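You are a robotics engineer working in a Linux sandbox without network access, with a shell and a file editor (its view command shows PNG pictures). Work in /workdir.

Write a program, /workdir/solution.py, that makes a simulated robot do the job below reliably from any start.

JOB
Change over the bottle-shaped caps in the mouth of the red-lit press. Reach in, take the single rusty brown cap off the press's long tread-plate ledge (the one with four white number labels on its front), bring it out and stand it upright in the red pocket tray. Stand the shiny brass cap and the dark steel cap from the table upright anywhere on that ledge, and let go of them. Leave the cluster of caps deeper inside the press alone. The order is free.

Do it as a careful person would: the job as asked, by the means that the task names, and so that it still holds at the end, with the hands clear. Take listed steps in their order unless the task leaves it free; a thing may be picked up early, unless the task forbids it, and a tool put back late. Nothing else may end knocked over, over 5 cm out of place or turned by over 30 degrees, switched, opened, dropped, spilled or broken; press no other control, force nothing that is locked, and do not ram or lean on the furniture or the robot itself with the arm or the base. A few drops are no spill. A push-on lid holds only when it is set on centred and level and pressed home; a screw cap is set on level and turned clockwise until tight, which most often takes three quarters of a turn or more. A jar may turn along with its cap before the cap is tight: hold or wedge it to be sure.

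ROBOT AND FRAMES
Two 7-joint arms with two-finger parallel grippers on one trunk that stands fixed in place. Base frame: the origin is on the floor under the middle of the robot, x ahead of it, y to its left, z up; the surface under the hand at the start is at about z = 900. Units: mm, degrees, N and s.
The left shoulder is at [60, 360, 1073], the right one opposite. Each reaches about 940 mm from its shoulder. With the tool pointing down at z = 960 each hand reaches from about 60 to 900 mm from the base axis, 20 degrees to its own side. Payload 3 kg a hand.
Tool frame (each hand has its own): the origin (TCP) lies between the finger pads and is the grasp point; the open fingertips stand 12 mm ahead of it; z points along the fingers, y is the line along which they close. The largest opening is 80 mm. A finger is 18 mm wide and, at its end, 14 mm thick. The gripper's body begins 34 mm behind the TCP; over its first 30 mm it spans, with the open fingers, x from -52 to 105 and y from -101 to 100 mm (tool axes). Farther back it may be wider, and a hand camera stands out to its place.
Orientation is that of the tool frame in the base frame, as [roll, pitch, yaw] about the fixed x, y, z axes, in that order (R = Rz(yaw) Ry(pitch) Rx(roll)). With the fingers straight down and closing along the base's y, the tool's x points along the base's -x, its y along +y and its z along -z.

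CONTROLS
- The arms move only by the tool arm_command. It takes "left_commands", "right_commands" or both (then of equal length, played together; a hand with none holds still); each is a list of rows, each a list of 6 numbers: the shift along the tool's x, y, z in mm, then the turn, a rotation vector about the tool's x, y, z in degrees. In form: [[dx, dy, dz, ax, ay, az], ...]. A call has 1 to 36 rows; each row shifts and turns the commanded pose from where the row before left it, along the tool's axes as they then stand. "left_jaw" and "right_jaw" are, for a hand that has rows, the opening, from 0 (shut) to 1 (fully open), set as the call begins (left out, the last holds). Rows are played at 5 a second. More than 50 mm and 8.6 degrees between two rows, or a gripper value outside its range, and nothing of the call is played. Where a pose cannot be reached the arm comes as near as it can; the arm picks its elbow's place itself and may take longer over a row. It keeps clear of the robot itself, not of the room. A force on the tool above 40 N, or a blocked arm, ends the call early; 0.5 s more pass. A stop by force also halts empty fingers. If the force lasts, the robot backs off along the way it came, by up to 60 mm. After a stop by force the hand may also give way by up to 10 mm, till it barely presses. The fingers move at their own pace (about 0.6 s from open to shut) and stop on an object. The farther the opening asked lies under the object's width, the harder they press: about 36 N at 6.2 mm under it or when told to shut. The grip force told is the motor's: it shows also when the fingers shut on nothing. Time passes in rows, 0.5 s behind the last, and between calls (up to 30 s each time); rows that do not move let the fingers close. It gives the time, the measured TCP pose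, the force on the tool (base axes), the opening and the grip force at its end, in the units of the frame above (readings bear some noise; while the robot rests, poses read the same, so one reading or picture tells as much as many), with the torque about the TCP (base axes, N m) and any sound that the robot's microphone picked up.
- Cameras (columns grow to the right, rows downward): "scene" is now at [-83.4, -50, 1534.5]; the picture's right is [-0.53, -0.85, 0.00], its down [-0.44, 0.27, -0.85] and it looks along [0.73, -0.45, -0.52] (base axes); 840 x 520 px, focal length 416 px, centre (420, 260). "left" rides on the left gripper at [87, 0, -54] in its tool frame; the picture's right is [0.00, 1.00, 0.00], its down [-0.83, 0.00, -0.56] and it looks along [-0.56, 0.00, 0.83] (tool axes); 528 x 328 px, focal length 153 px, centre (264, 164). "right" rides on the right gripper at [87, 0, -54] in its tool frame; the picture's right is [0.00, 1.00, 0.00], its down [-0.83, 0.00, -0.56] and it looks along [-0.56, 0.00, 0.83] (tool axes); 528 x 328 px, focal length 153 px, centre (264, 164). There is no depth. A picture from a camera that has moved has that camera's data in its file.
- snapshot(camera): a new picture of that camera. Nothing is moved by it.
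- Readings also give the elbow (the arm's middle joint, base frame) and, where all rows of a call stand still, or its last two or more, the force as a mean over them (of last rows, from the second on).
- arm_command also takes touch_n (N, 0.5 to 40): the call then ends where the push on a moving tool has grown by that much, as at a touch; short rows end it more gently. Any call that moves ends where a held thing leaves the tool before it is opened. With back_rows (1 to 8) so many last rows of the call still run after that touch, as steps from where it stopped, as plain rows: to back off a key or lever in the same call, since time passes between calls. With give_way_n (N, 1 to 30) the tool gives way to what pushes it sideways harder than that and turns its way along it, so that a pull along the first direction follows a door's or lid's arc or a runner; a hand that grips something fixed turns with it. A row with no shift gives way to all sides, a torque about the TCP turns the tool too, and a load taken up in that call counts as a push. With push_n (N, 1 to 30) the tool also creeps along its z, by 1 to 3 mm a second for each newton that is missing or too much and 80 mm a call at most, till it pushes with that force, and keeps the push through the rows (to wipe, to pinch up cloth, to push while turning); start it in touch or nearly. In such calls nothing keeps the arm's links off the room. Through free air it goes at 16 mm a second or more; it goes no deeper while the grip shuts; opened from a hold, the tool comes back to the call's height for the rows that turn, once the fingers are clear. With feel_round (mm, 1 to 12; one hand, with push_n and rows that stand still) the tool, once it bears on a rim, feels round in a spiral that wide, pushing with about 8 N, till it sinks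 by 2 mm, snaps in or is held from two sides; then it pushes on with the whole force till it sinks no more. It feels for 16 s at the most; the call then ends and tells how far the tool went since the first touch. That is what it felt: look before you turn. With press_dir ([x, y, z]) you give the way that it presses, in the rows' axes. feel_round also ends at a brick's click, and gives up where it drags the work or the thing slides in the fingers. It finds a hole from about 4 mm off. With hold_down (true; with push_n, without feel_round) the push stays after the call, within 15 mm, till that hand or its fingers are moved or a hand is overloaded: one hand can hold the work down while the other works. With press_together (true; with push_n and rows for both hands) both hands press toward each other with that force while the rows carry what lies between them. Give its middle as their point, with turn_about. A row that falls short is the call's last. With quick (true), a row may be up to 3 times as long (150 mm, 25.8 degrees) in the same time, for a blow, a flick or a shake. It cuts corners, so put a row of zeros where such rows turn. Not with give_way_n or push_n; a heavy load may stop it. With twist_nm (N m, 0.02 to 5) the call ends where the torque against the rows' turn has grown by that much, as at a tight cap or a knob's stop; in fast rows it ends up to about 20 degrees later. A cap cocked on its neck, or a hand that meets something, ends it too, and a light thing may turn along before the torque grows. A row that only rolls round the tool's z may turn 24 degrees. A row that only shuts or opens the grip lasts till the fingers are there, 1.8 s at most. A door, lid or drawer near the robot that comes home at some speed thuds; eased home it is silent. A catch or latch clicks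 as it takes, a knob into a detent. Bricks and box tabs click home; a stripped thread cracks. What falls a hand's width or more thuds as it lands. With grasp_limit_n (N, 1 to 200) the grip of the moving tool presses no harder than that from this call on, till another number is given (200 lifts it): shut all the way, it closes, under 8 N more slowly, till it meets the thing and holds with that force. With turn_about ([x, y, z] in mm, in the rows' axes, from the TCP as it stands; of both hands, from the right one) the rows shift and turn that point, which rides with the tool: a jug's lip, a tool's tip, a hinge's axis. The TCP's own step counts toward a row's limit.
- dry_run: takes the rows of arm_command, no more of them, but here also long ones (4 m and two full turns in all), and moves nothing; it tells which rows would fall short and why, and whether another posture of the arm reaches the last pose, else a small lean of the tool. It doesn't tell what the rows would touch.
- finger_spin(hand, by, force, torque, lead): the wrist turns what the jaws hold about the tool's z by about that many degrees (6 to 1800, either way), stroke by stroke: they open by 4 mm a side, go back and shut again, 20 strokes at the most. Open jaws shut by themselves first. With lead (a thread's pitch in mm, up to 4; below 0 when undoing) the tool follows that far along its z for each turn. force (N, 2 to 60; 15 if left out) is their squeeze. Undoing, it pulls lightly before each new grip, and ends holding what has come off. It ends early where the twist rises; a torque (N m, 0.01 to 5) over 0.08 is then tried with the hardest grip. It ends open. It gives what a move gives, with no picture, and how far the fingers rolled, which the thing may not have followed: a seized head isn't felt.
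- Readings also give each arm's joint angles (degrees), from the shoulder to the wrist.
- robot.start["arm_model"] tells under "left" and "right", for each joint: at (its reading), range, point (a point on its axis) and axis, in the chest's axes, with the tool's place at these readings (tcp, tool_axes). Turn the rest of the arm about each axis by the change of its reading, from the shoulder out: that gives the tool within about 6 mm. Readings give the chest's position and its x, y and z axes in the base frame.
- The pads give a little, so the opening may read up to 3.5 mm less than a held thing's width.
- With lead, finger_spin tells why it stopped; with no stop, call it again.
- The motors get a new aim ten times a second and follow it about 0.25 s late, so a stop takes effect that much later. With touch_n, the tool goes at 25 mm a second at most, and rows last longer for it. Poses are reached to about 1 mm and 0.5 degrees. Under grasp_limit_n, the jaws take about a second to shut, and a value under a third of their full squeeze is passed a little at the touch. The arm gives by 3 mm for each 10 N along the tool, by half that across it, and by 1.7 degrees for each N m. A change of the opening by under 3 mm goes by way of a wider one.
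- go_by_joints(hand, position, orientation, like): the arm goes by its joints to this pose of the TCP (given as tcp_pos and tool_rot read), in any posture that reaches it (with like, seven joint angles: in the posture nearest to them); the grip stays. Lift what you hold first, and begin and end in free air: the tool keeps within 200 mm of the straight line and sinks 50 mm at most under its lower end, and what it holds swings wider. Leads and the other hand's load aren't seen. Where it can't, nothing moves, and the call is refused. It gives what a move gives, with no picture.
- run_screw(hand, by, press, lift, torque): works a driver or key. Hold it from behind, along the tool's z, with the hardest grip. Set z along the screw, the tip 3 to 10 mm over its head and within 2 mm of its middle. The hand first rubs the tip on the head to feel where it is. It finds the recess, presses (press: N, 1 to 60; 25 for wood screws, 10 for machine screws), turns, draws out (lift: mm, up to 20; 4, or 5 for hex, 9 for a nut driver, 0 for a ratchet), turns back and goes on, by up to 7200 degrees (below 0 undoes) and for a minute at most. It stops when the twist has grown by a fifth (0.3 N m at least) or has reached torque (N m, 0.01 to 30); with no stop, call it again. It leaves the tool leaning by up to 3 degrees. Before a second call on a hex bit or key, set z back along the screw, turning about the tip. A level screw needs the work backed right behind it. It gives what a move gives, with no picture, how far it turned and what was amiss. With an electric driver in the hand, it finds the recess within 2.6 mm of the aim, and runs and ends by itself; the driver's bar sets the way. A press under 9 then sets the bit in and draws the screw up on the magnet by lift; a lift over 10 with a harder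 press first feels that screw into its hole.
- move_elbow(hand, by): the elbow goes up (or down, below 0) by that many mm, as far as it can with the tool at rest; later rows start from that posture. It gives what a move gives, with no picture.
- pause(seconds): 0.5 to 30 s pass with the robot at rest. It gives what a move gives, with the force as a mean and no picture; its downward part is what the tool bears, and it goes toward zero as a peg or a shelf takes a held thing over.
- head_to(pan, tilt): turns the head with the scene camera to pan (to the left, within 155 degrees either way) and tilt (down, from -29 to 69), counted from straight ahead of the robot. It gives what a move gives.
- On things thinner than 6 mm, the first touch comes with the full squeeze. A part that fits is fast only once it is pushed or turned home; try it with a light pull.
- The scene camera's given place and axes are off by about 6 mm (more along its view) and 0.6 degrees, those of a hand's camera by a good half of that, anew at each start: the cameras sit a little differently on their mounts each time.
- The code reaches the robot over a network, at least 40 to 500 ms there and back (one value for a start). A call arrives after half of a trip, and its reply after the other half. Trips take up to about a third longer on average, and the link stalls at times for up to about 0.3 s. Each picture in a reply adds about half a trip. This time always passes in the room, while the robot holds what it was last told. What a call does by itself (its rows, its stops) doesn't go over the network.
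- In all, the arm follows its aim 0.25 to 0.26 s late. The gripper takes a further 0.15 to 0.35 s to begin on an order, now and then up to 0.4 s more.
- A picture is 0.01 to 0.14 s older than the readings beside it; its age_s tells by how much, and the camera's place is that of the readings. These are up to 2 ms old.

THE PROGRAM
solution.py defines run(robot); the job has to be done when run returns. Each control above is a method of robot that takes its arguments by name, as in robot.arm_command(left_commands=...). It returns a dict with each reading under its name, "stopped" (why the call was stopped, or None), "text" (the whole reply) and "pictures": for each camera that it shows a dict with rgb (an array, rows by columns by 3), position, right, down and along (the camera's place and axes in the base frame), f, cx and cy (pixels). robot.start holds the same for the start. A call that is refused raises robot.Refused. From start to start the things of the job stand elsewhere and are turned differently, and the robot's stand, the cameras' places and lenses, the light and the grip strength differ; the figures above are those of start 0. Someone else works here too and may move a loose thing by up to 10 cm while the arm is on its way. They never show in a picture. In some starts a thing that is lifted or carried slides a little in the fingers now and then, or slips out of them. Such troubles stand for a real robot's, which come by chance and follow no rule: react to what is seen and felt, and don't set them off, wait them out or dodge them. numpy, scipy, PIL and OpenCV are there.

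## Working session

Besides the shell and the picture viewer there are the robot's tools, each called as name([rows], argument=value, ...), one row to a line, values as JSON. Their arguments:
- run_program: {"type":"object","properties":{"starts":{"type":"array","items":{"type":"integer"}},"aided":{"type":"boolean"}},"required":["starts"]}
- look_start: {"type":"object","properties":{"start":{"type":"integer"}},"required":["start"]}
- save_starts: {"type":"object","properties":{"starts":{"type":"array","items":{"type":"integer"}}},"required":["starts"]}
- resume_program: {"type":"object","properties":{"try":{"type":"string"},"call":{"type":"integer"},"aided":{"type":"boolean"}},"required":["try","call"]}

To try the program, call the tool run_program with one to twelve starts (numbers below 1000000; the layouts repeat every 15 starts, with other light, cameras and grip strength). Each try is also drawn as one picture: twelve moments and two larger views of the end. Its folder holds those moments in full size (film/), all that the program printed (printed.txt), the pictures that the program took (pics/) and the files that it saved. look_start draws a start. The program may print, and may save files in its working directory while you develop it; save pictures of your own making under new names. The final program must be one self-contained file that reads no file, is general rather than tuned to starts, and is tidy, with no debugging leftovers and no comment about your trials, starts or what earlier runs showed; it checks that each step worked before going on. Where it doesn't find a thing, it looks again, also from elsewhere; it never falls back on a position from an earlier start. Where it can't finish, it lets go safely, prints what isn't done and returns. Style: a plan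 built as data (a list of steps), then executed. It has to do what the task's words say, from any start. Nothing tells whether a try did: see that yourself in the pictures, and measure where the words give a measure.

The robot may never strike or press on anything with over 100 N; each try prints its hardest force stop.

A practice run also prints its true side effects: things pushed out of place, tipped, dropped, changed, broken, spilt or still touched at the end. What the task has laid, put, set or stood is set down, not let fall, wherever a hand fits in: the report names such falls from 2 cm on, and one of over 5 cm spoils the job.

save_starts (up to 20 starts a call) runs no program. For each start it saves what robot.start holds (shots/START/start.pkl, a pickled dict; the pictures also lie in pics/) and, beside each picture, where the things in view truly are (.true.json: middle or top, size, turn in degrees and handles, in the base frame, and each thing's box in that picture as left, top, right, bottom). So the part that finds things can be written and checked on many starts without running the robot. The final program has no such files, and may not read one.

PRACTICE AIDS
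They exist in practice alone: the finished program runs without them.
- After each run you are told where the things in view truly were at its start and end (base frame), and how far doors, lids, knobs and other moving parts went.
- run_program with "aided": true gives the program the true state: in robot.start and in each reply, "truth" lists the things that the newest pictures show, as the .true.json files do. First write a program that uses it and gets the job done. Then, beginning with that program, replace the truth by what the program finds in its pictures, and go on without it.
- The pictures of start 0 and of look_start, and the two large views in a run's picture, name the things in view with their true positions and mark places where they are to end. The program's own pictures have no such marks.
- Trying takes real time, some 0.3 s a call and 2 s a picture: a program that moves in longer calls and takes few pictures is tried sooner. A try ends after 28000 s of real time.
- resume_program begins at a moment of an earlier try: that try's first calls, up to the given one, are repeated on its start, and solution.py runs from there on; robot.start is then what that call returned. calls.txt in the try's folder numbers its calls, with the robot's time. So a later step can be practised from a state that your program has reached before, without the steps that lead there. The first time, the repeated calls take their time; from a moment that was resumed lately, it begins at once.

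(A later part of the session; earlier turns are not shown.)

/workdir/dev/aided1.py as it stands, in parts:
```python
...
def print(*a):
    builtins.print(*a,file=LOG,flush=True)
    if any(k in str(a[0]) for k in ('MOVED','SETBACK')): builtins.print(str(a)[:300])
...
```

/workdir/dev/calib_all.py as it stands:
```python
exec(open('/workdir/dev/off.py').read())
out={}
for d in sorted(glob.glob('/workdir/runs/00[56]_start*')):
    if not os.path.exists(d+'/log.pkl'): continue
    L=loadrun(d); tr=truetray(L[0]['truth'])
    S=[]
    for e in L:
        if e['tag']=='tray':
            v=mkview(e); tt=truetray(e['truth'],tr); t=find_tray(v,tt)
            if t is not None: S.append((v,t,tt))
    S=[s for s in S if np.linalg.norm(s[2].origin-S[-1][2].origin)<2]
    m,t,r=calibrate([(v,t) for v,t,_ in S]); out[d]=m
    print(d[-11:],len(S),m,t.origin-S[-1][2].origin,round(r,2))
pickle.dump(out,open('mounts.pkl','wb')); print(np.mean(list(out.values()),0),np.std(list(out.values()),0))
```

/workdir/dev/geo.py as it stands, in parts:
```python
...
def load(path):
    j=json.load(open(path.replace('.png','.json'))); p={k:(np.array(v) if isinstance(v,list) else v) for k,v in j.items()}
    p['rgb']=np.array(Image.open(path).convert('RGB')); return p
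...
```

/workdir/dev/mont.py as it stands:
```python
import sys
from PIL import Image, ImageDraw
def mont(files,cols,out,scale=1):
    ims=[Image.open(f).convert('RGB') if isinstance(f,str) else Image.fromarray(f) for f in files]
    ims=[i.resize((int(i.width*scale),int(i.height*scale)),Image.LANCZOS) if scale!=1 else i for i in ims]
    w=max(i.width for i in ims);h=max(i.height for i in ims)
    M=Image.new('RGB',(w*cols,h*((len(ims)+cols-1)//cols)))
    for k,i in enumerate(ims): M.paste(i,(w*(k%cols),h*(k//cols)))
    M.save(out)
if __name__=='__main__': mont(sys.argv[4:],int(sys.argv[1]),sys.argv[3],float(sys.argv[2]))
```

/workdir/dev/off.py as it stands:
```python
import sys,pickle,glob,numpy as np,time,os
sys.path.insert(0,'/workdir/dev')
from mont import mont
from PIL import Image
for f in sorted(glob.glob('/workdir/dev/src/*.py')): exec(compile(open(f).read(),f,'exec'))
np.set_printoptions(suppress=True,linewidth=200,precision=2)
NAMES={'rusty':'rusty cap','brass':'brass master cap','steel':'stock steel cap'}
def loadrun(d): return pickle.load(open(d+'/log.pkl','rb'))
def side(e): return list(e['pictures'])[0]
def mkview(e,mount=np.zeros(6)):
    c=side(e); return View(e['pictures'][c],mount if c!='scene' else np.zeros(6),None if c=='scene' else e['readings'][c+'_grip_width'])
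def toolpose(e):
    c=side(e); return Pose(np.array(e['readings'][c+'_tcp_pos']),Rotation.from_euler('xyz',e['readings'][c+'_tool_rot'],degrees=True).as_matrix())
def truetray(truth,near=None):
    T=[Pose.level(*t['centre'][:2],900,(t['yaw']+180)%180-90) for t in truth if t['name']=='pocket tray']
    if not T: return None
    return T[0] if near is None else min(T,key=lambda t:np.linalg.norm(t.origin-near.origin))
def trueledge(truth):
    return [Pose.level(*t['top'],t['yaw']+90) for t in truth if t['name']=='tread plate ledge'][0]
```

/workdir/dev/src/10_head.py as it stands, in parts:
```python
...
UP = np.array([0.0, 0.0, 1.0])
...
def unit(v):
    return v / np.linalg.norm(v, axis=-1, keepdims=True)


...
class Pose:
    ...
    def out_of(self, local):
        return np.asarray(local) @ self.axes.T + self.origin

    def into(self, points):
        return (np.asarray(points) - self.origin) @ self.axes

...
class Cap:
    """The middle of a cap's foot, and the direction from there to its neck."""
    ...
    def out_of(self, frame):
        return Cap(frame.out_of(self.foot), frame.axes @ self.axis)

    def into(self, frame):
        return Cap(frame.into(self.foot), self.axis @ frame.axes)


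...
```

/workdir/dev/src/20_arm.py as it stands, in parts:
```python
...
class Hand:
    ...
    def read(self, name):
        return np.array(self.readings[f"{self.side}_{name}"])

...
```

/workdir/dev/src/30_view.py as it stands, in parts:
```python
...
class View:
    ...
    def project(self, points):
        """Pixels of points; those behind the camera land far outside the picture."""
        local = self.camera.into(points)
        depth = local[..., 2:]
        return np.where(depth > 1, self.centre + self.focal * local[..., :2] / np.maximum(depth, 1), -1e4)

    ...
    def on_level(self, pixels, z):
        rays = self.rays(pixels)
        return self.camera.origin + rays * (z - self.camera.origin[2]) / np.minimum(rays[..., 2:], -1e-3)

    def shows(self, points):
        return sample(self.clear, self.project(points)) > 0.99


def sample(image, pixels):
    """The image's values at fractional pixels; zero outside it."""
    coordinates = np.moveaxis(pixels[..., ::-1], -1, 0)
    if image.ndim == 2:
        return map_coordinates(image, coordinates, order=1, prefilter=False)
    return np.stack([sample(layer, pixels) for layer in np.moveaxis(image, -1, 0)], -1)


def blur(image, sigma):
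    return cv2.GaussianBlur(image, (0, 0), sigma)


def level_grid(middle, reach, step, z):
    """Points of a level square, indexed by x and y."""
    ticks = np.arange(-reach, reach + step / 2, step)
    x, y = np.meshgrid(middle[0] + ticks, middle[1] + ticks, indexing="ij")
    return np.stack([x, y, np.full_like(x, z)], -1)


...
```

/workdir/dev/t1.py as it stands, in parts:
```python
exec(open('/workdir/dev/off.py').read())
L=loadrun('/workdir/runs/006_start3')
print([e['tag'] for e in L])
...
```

```bash
cd /workdir/dev; python - <<'E'
s=open('calib_all.py').read()
s=s.replace("S=[s for s in S if np.linalg.norm(s[2].origin-S[-1][2].origin)<2]","S=max([[s for s in S if np.linalg.norm(s[2].origin-r[2].origin)<2] for r in S],key=len)")
open('calib_all.py','w').write(s)
E
python calib_all.py | tail -15
cat > t2.py <<'E'
exec(open('/workdir/dev/off.py').read())
M=pickle.load(open('mounts.pkl','rb'))
# crops of caps in the hover / ledge views over all runs
for kind,tags in [('rusty',['ledge','hover rusty','around rusty','above rusty','after rusty']),('brass',['tray','hover brass','around brass','above brass','after brass']),('steel',['tray','hover steel','around steel','above steel','after steel'])]:
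    rows=[]
    for tag in tags:
        for d in list(M)[:14]:
            L=loadrun(d); es=[e for e in L if e['tag']==tag]
            im=np.zeros((130,130,3),np.uint8)
            if es:
                e=es[0] if tag=='tray' else es[-1]; v=mkview(e,M[d]); T=[t for t in e['truth'] if t['name']==NAMES[kind] and not (t['centre'][0]>1000 and t['centre'][2]<1100)]
                if T:
                    c=np.array(T[0]['centre'],float); p=v.project(c); r=max(24,60*153/np.linalg.norm(c-v.camera.origin)*0.6)
                    im=cv2.resize(cv2.getRectSubPix(np.uint8(v.rgb),(int(2*r),int(2*r)),tuple(p)),(130,130),interpolation=cv2.INTER_CUBIC)
            rows.append(im)
    mont(rows,14,f'/tmp/{kind}.png')
mont([f'/tmp/{k}.png' for k in ('rusty','brass','steel')],1,'/tmp/a.png')
E
python t2.py
```

```text
/005_start0 4 [-1.37  2.95 -2.6   0.04 -0.45 -0.24] [-0.59 -0.2   0.  ] 0.11
/005_start6 3 [ 1.05  2.68 -1.41  0.02 -0.03  0.39] [-1.3  -0.59  0.  ] 0.14
/006_start1 3 [-2.46  1.15 -5.18  0.04 -0.14 -0.31] [-0.39  0.61  0.  ] 0.1
006_start10 4 [-3.6   1.55 -5.78 -0.02 -0.44 -0.28] [-0.32 -0.45  0.  ] 0.1
006_start11 4 [ 1.77 -0.74 -3.43 -0.07 -0.06  0.02] [-0.03  0.69  0.  ] 0.1
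006_start13 3 [-2.71 -0.61 -3.13 -0.05 -0.06 -0.04] [-0.29 -0.47  0.  ] 0.1
/006_start2 3 [ 0.82 -0.79 -0.2  -0.11 -0.3  -0.41] [0.16 1.02 0.  ] 0.12
/006_start3 4 [-4.25  0.2  -4.26 -0.29 -0.14  0.01] [0.14 0.63 0.  ] 0.12
/006_start4 4 [ 0.91 -0.28  4.47 -0.25 -0.02 -0.11] [0.58 0.85 0.  ] 0.13
/006_start5 4 [-0.63 -0.2  -8.3  -0.02 -0.21  0.14] [-0.59 -0.86  0.  ] 0.11
/006_start6 3 [ 1.38  3.34 -2.86 -0.09  0.01  0.17] [-0.35 -0.61  0.  ] 0.12
/006_start7 4 [ 2.95  0.43  1.88  0.01  0.31 -0.54] [0.43 0.75 0.  ] 0.11
/006_start8 4 [-0.29  0.91 -3.21  0.02  0.06  0.25] [ 0.7  -1.27  0.  ] 0.13
/006_start9 4 [-3.31  0.17 -4.   -0.08 -0.05 -0.19] [-0.15  0.58  0.  ] 0.1
[-0.7   0.77 -2.71 -0.06 -0.11 -0.08] [2.19 1.34 3.08 0.1  0.19 0.26]
```

View /tmp/a.png

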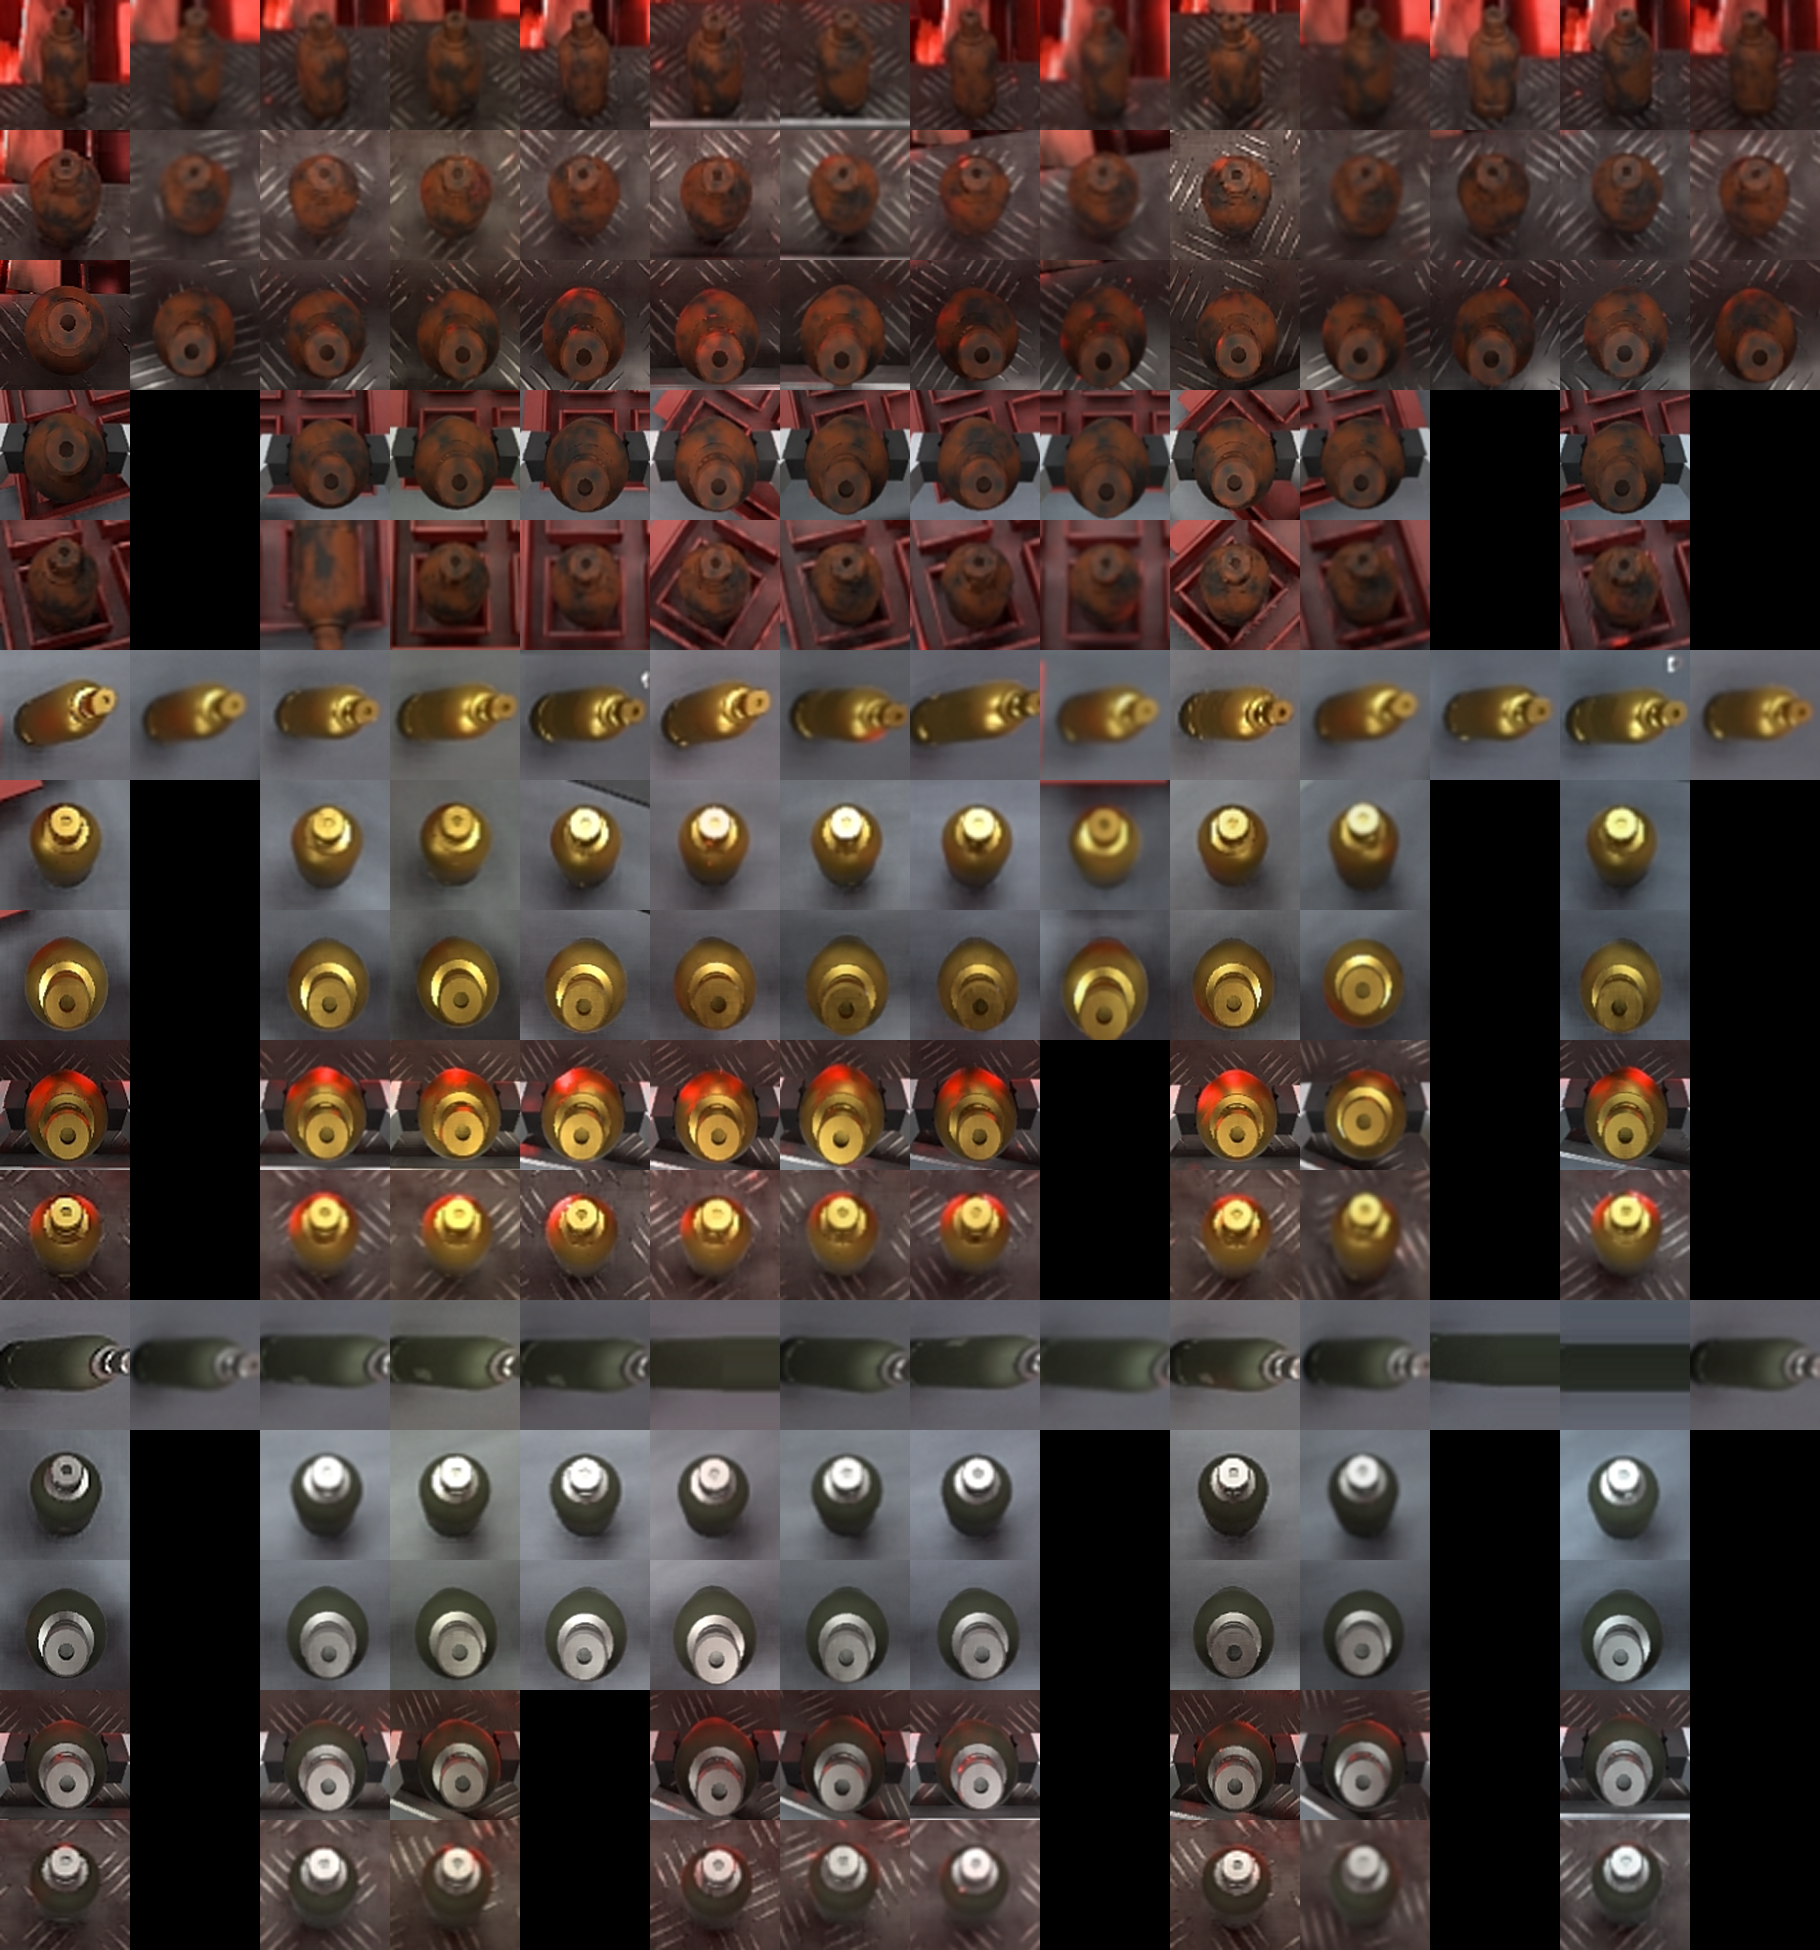

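```bash
cd /workdir/dev; python -c "import matplotlib; print(matplotlib.__version__)"; cat >> off.py <<'E'
PROFILE=np.array([(0,18.2),(12,18.2),(25,18.2),(38,18.2),(50,18.2),(54,17),(58,14.5),(61,11),(63,9),(64,7),(78,7)],float)
def truecaps(e):
    out={}
    for t in e['truth']:
        for k,n in NAMES.items():
            if t['name']==n and not (t['centre'][0]>1000 and t['centre'][2]<1100): out[k]=t
    return out
def silh(v,cap,grow=0,hmax=99,hmin=-1):
    m=np.zeros(v.rgb.shape[:2],np.uint8)
    a=unit(np.cross(cap.axis,[0.3,0.9,0.1])); b=np.cross(cap.axis,a); t=np.linspace(0,2*np.pi,32)[:,None]
    R=[v.project(cap.foot+cap.axis*h+(r+grow)*(a*np.cos(t)+b*np.sin(t))) for h,r in PROFILE if hmin<=h<=hmax]
    for p,q in zip(R,R[1:]):
        P=np.vstack([p,q])
        if P.min()>-3000: cv2.fillConvexPoly(m,cv2.convexHull(np.round(P*16).astype(np.int32)),1,shift=4)
    return m>0
E
cat > t3.py <<'E'
exec(open('/workdir/dev/off.py').read())
M=pickle.load(open('mounts.pkl','rb'))
H={k:[] for k in ('rusty','brass','steel','table','ledge','rest')}
W={}
for d in M:
    L=loadrun(d)
    if '005_start6' in d: continue
    v=mkview([e for e in L if e['tag']=='tray'][0],M[d]); tr=truetray(L[0]['truth']); ld=trueledge(L[0]['truth'])
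    g=level_grid(tr.origin,200,8,900); g=g[v.shows(g)]; px=sample(v.rgb,v.project(g)); lc=np.log(px+4); ch=lc-lc.mean(1,keepdims=True); px=px[np.abs(ch).max(1)<0.15]
    w=np.median(px,0); W[d]=w; print(d[-10:],w)
    for e in L[2:]:
        if e['tag']=='fail': continue
        v=mkview(e,M[d]); lg=np.log(blur(v.rgb,0.8)+4)-np.log(w+4)
        F=np.stack([lg[...,0]-lg[...,1],lg[...,1]-lg[...,2],lg[...,1]],-1); used=v.clear<0.5
        for k,t in truecaps(e).items():
            if t['tilt']>3: used[:]=True; continue
            c=Cap(np.array(t['centre'])-39*UP,UP); m=silh(v,c,-3,hmax=58,hmin=5)&~silh(v,c,2,hmin=61 if k=='steel' else 99)&(v.clear>0.5)
            f=F[m]; 
            if len(f): H[k].append(f[np.random.choice(len(f),min(len(f),200))])
            used|=silh(v,c,4)
        ys,xs=np.nonzero(~used)
        if not len(ys): continue
        i=np.random.choice(len(ys),3000); p=np.stack([xs[i],ys[i]],1); f=F[ys[i],xs[i]]
        pl=ld.into(v.on_level(p,1166)); onl=(np.abs(pl[:,0])<70)&(np.abs(pl[:,1])<490)&(v.camera.origin[2]>1200)
        pt=ld.into(v.on_level(p,900)); ont=(pt[:,0]>-690)&(pt[:,0]<-80)&(np.abs(pt[:,1])<600)
        H['ledge'].append(f[onl]); H['table'].append(f[ont&~onl]); H['rest'].append(f[~ont&~onl])
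H={k:np.vstack(v) for k,v in H.items()}; pickle.dump(H,open('/tmp/H.pkl','wb'))
def hist(f,i,j,ri,rj):
    h=np.histogram2d(f[:,j],f[:,i],300,[rj,ri])[0][::-1]; h=np.log1p(h/len(f)*1e5); return h/h.max()
ims=[]
for (i,j,ri,rj) in [(0,1,(-1,2),(-.75,2.25)),(0,2,(-1,2),(-2,1)),(1,2,(-.75,2.25),(-2,1))]:
    for k in H:
        im=cv2.applyColorMap(np.uint8(hist(H[k],i,j,ri,rj)*255),cv2.COLORMAP_INFERNO)[...,::-1].copy()
        for t in np.arange(-2,3,.5):
            x=int((t-ri[0])*100); y=300-int((t-rj[0])*100); c=(0,255,0) if t==0 else (60,90,60)
            cv2.line(im,(x,0),(x,300),c); cv2.line(im,(0,y),(300,y),c)
        cv2.putText(im,k,(5,15),0,.5,(255,255,255)); ims.append(im)
mont(ims,6,'/tmp/a.png')
pickle.dump(W,open('whites.pkl','wb'))
E
python t3.py
```

```text
005_start0 [120.83 124.25 130.4 ]
006_start1 [113.32 115.6  121.25]
06_start10 [111.7  112.75 109.68]
06_start11 [ 97.91  99.08 103.13]
06_start13 [116.36 112.32 117.06]
006_start2 [ 96.24  97.66 101.75]
006_start3 [112.74 115.16 123.25]
006_start4 [113.31 118.31 125.26]
006_start5 [130.13 130.77 132.38]
006_start6 [101.12 103.44 109.1 ]
006_start7 [110.29 116.77 126.26]
006_start8 [109.35 118.5  129.55]
006_start9 [113.76 116.33 123.74]Traceback (most recent call last):
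  File "<string>", line 1, in <module>
    import matplotlib; print(matplotlib.__version__)
    ^^^^^^^^^^^^^^^^^
ModuleNotFoundError: No module named 'matplotlib'
```

View /tmp/a.png

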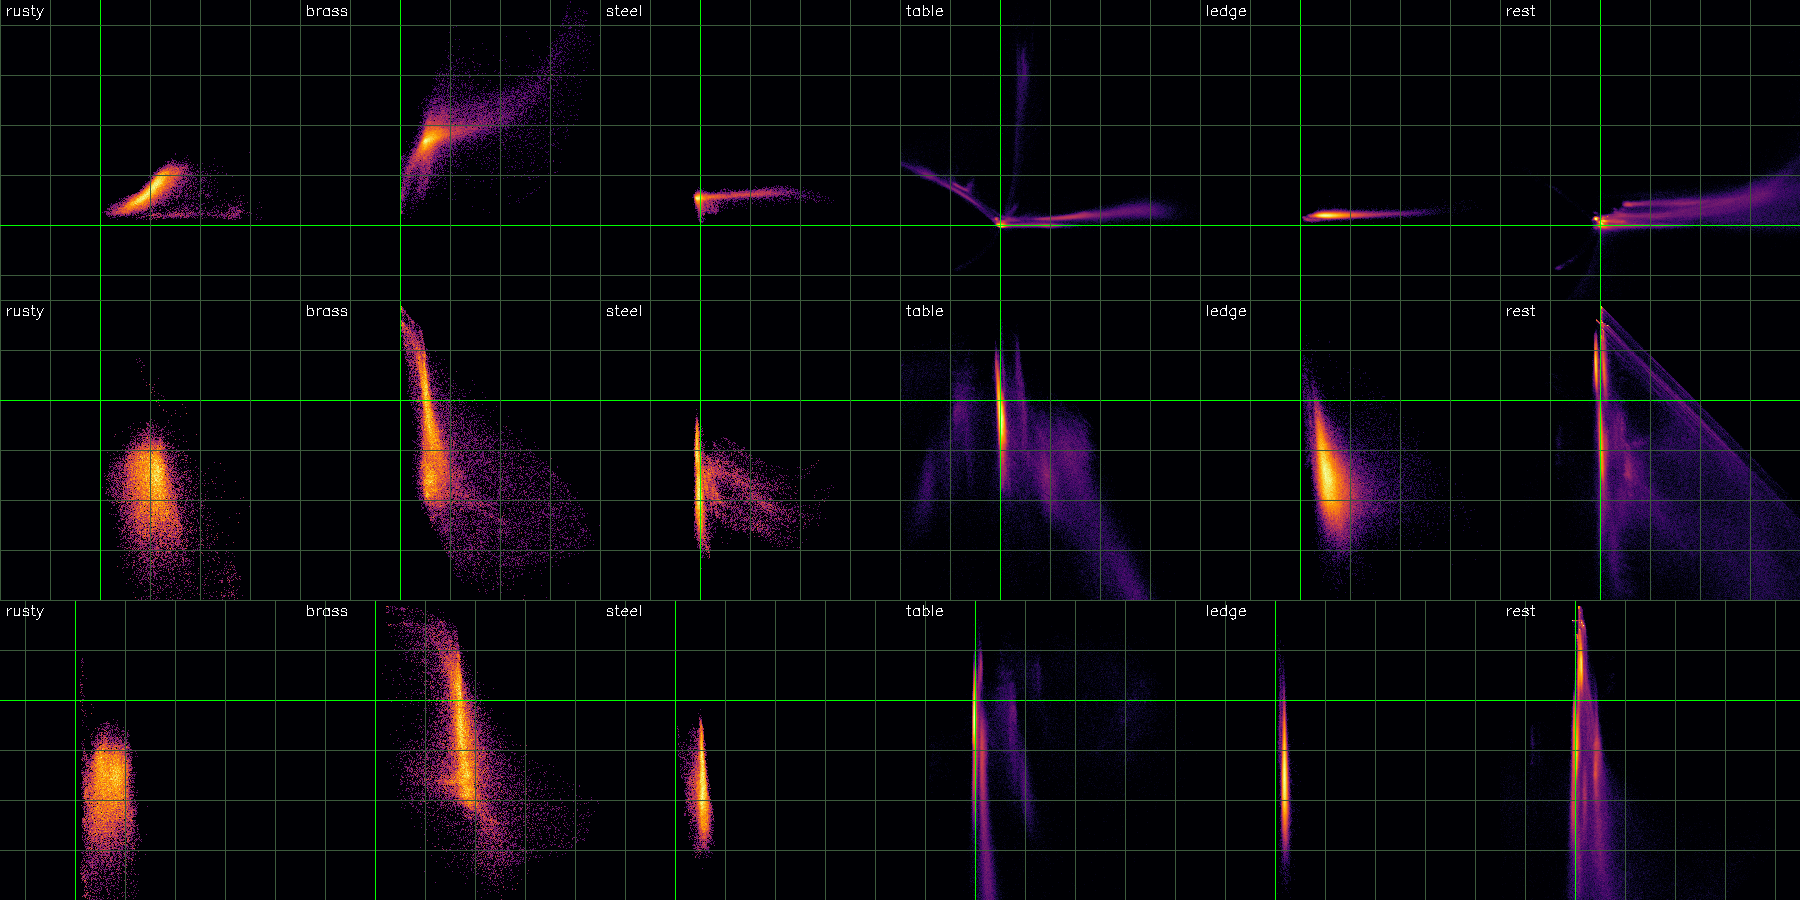

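```bash
cd /workdir/runs; for d in 006_start*; do echo -n "$d: "; grep held $d/log.txt | awk '{gsub(/[\[\]]/," "); printf "%s(%s %s %s t%s) ", substr($2,1,1),$3,$4,$5,$6}' | cut -c1-420; echo; done; for k in 4 7 9; do tail -n 32 006_start$k/log.txt | grep -v '^right_\|^left_\|^chest\|^head' | cut -c1-200 | tail -n 12; tail -n 9 006_start$k/calls.txt | cut -c1-220; done
```

```text
006_start1: r(-3.5 0.1 5.8 t0) r(-3.5 -0.5 5.3 t0) r(-3.3 -0.2 5.9 t0) r(-3.6 0.4 5.6 t0) r(-16.8 0.2 4. t20) b(-3.4 -0.3 3.4 t0) b(-3.1 -0.3 3.4 t0) b(-4.2 0.1 3.4 t0) b(-4. -0.2 3.3 t0) b(-4. -0.2 3.3 t0) s(-4. 0.3 3.8 t1) s(-4. -0.3 4.2 t0) s(-3.9 -0.4 4.4 t0) s(-4.2 0.3 3.7 t0) s(-4.2 0.5 3.7 t0) 

006_start10: r(-4.7 0.3 3.4 t0) r(-4.9 0.3 3.3 t0) r(-5.1 0.2 3.7 t0) r(-5. 0.5 3.4 t0) r(-5. 0.5 3.4 t0) b(-3.6 -0.4 4. t0) b(-4.4 -0.1 4. t0) b(-4.3 -0.2 3.9 t0) b(-4.3 -0.1 4.4 t0) b(-4.1 -0.1 4.4 t0) s(-3.8 -0.1 3.7 t0) s(-3.9 -0.8 3.4 t0) s(-3.6 -0.2 3.6 t0) s(-3.8 -0.3 3.9 t0) s(-3.8 -0.3 3.9 t0) 

006_start11: r(-3.3 -0.5 3.7 t0) r(-3.6 -0. 3.7 t0) r(-2.9 -0.4 3.7 t0) r(-3.4 -0.3 4.2 t0) r(-3.4 -0.3 4.2 t0) b(-4.1 0.3 4.3 t0) b(-3.8 -0.2 4.6 t0) b(-3.6 -0.4 4.8 t0) b(-3.4 -0.4 5.2 t0) b(-3.5 0.6 5.1 t0) s(-4.1 -0.2 5.1 t0) 

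006_start13: r(-4.2 -0.2 5. t1) r(-4.1 -0.6 4.1 t0) r(-3.6 -0.2 4.5 t0) r(-4.5 0.1 4. t0) r(-4.5 0.1 4. t0) b(-3.5 -0.1 6.2 t0) b(-3.5 0.4 6. t0) b(-3.3 0.2 6.1 t0) b(-3.6 0.2 5.8 t0) b(-3.6 0.4 5.8 t0) s(-4.9 0.2 3.1 t0) s(-4.5 0.2 2.7 t0) s(-4.3 0. 3.6 t0) s(-4.6 -0.4 3.3 t0) s(-4.1 -0.3 3.2 t0) 

006_start2: r(-4.7 0.2 4.2 t0) r(-3.9 0.1 4.3 t0) r(-4.4 -0.1 3.8 t0) r(-4.6 -0.1 4. t0) r(-4.6 -0.1 4. t0) b(-4.8 -0.1 4.5 t0) b(-5.3 -0. 4.4 t0) b(-5.6 0.3 4.6 t0) b(-5.1 -0.1 4.4 t0) b(-5.1 -0.2 4.4 t0) s(-4.8 -0.1 5.3 t0) s(-4.8 0.4 4.6 t0) s(-4.5 0.1 5.7 t0) s(-4.9 0.1 4.7 t0) s(-4.7 -0.5 4.6 t0) 

006_start3: r(-1.7 0.1 3.4 t0) r(-2. 0.3 3.8 t0) r(-2.7 -0.1 3.8 t0) r(-2.3 -0.2 3.9 t0) r(-2.3 -0.2 3.9 t0) b(-4.8 0.4 3.7 t0) b(-5. -0.1 4.3 t0) b(-4.4 0.4 4. t0) b(-5.1 0.1 4.1 t0) b(-5.1 0.1 4.1 t0) s(-3. 0.5 4.5 t0) s(-2.7 -0.2 3.9 t0) s(-3. -0.4 4.5 t0) s(-3.1 0.2 4.6 t0) s(-3.1 0.3 4.6 t0) 

006_start4: r(-3.8 -0.3 4.1 t0) r(-3.5 0.3 5.2 t0) r(-3. -0. 5.3 t0) r(-3.5 -0.3 5.1 t0) r(-3.5 0.7 5.2 t0) s(in row 1 t(right) i(row 1 (right thand):) 

006_start5: r(-4.3 -0.2 3.9 t1) r(-4.1 0.2 4.2 t1) r(-4. 0.1 4.3 t0) r(-4.8 -0.1 4.1 t0) r(-4.9 -0.2 4. t0) b(-3.4 -0.6 4.7 t0) b(-3.6 0.1 4.9 t0) b(-3.1 -0. 4.7 t0) b(-3.4 -0.2 5.2 t0) b(-3.1 -0.2 5.2 t0) s(-3.9 0.8 4.3 t0) s(-3.5 0.1 4.6 t0) s(-3.3 0.3 4.2 t1) s(-3.9 0.3 4.3 t0) s(-3.9 0.1 4.3 t0) 

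006_start6: r(-3.2 -0.5 2.7 t0) r(-3.9 0.6 2.9 t0) r(-3.8 -0. 2.9 t1) r(-3.6 0.4 3. t0) r(-3.6 0.4 3. t0) b(-3.9 0.5 4.4 t0) b(-3.8 0.5 4. t0) b(-3.5 -0.2 4.4 t0) b(-4.4 -0.1 4. t0) b(-4.3 -0.4 4.2 t0) s(-4.4 -0.1 5.4 t0) s(-4.7 -0.1 4.8 t0) s(-4.8 0.6 5.5 t0) s(-4.6 0.5 5.7 t0) s(-5.2 -0. 5.1 t0) 

006_start7: r(-61.7 -26.9 90.9 t90) s((right hand): the theld) ((hand): the held tthing) 

006_start8: r(-3.8 -0.2 3.3 t0) r(-3.8 -0.1 4.7 t0) r(-3.3 -0.3 4.1 t0) r(-3.2 0.3 4.4 t0) r(-3.4 -0.7 4.2 t0) b(-4.3 0.3 3.2 t0) b(-4.2 -0.2 3.5 t0) b(-3.6 -0.3 3.1 t0) b(-4.1 0.1 3. t0) b(-4.1 0.2 3.1 t0) s(-4.8 0.2 4.3 t0) s(-4.9 -0. 4.7 t0) s(-4.8 0.3 4. t0) s(-4.6 0.1 4.6 t0) s(-4.6 0.1 4.6 t0) 

006_start9: r(-5. -0.4 5.4 t0) s((right hand): the theld) ((hand): the held tthing) 

   go 8.6 27 1
hover brass 77.6 [ 282.9 -203.  1024.8] [ 43. -23.  10. 151. -22.  89. -31.]
around brass 81.8 [ 282.8 -273.4  944.9] [ 38. -23.   6. 165. -30.  75. -29.]
tilt 45 az 270
SETBACK stopped in row 1 (right hand): the held thing left the tool; the commanded pose is now the measured one 87.3 [ 282.3 -273.1  986.7] brass
clock: 87.3
right joints allow a turn about the tool's z of: [220.0, -230.0]
stopped in row 1 (right hand): the held thing left the tool; the commanded pose is now the measured one
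fail 88.5 [ 282.1 -273.1  987.2] [ 39. -30.   6. 163. -28.  82. -33.]
  MOVED brass [ 283. -273.  900.] {'name': 'brass master cap', 'centre': [291.0, -217.0, 918.0], 'size': [37.0, 36.0, 78.0], 'yaw': 53.0, 'tilt': 90, 'foot_top_z': [892.0, 943.0]} 88.5
fail 88.5 [ 282.1 -273.1  987.2] [ 39. -30.   6. 163. -28.  82. -33.]
fail 88.5 [ 282.1 -273.1  987.2] [ 39. -30.   6. 163. -28.  82. -33.]
58 86.4 s arm_command
59 87.3 s arm_command
60 88.5 s pause
61 88.8 s snapshot
62 89.1 s snapshot
63 91.9 s pause
64 94.5 s pause
65 97.2 s pause
66 97.4 s snapshot
hover rusty 32.8 [ 803.1 -470.7 1291.2] [  22.   15.  -34.   88.   12.   35. -185.]
around rusty 36.7 [ 871.4 -482.  1210.5] [  13.   30.  -28.   77.   21.   32. -190.]
tilt 45 az 350
lifted rusty 43.9 [ 802.  -471.9 1291.9] [  18.   14.  -31.   88.   11.   35. -184.]
  held rusty [-61.7 -26.9  90.9] 90 0.0 [-0.2 -0.6 -0.2]
   go 31.2 82 2
SETBACK stopped (right hand): the held thing left the tool; the commanded pose is now the measured one 45.8 [ 802.  -471.8 1291.9] rusty
clock: 45.8
stopped (right hand): the held thing left the tool; the commanded pose is now the measured one
fail 46.9 [ 802.  -471.9 1292. ] [  18.   14.  -31.   88.   11.   35. -184.]
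fail 46.9 [ 802.  -471.9 1292. ] [  18.   14.  -31.   88.   11.   35. -184.]
fail 46.9 [ 802.  -471.9 1292. ] [  18.   14.  -31.   88.   11.   35. -184.]
34 44.1 s snapshot
35 45.8 s go_by_joints
36 46.9 s pause
37 47.2 s snapshot
38 47.4 s snapshot
39 50.1 s pause
40 52.7 s pause
41 55.3 s pause
42 55.5 s snapshot
tilt 45 az 350
lifted rusty 43.6 [ 798.7 -400.4 1292.4] [  21.   12.  -26.   90.    0.   35. -173.]
  held rusty [-5.  -0.4  5.4] 0 36.6 [ 0.4 -0.1 -2.7]
   go 30.1 84 2
SETBACK stopped (right hand): the held thing left the tool; the commanded pose is now the measured one 48.5 [ 637.3 -379.9 1276.7] rusty
clock: 48.5
heard: thud, thud
stopped (right hand): the held thing left the tool; the commanded pose is now the measured one
fail 49.5 [ 637.3 -379.9 1276.7] [ 23.   6. -27.  81.   1.  94. -87.]
  MOVED rusty [ 799. -400. 1246.] {'name': 'rusty cap', 'centre': [564.0, -639.0, 943.0], 'size': [37.0, 36.0, 78.0], 'yaw': 136.0, 'tilt': 93, 'foot_top_z': [920.0, 967.0]} 49.5
fail 49.5 [ 637.3 -379.9 1276.7] [ 23.   6. -27.  81.   1.  94. -87.]
fail 49.5 [ 637.3 -379.9 1276.7] [ 23.   6. -27.  81.   1.  94. -87.]
34 43.7 s snapshot
35 48.5 s go_by_joints
36 49.5 s pause
37 49.7 s snapshot
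38 49.8 s snapshot
39 52.5 s pause
40 55.1 s pause
41 57.7 s pause
42 57.8 s snapshot
```

```bash
cd /workdir/dev; cat >> off.py <<'E'
MOUNTS=pickle.load(open('/workdir/dev/mounts.pkl','rb')); WHITES=pickle.load(open('/workdir/dev/whites.pkl','rb'))
E
cat > t4.py <<'E'
exec(open('/workdir/dev/off.py').read())
ims=[]
for d in ['/workdir/runs/006_start3','/workdir/runs/006_start6','/workdir/runs/006_start8']:
    L=loadrun(d); ld=trueledge(L[0]['truth'])
    for e in [L[1]]+[e for e in L if e['tag']=='ledge']:
        v=mkview(e,MOUNTS[d]); y,z=np.meshgrid(np.arange(560,-560,-2/3),np.arange(50,-90,-2/3))
        im=np.uint8(sample(v.rgb,v.project(ld.out_of(np.stack([y*0-75,y,z],-1))))).copy()
        for t in range(-500,501,100): cv2.line(im,(int((560-t)*1.5),0),(int((560-t)*1.5),12),(0,255,0)); cv2.putText(im,str(t),(int((560-t)*1.5),22),0,.4,(0,255,0))
        for t in (20,0,-20,-40,-60): cv2.line(im,(0,int((50-t)*1.5)),(20,int((50-t)*1.5)),(0,255,0))
        ims.append(im)
mont(ims,1,'/tmp/a.png')
E
python t4.py
```

```text
(no output)
```

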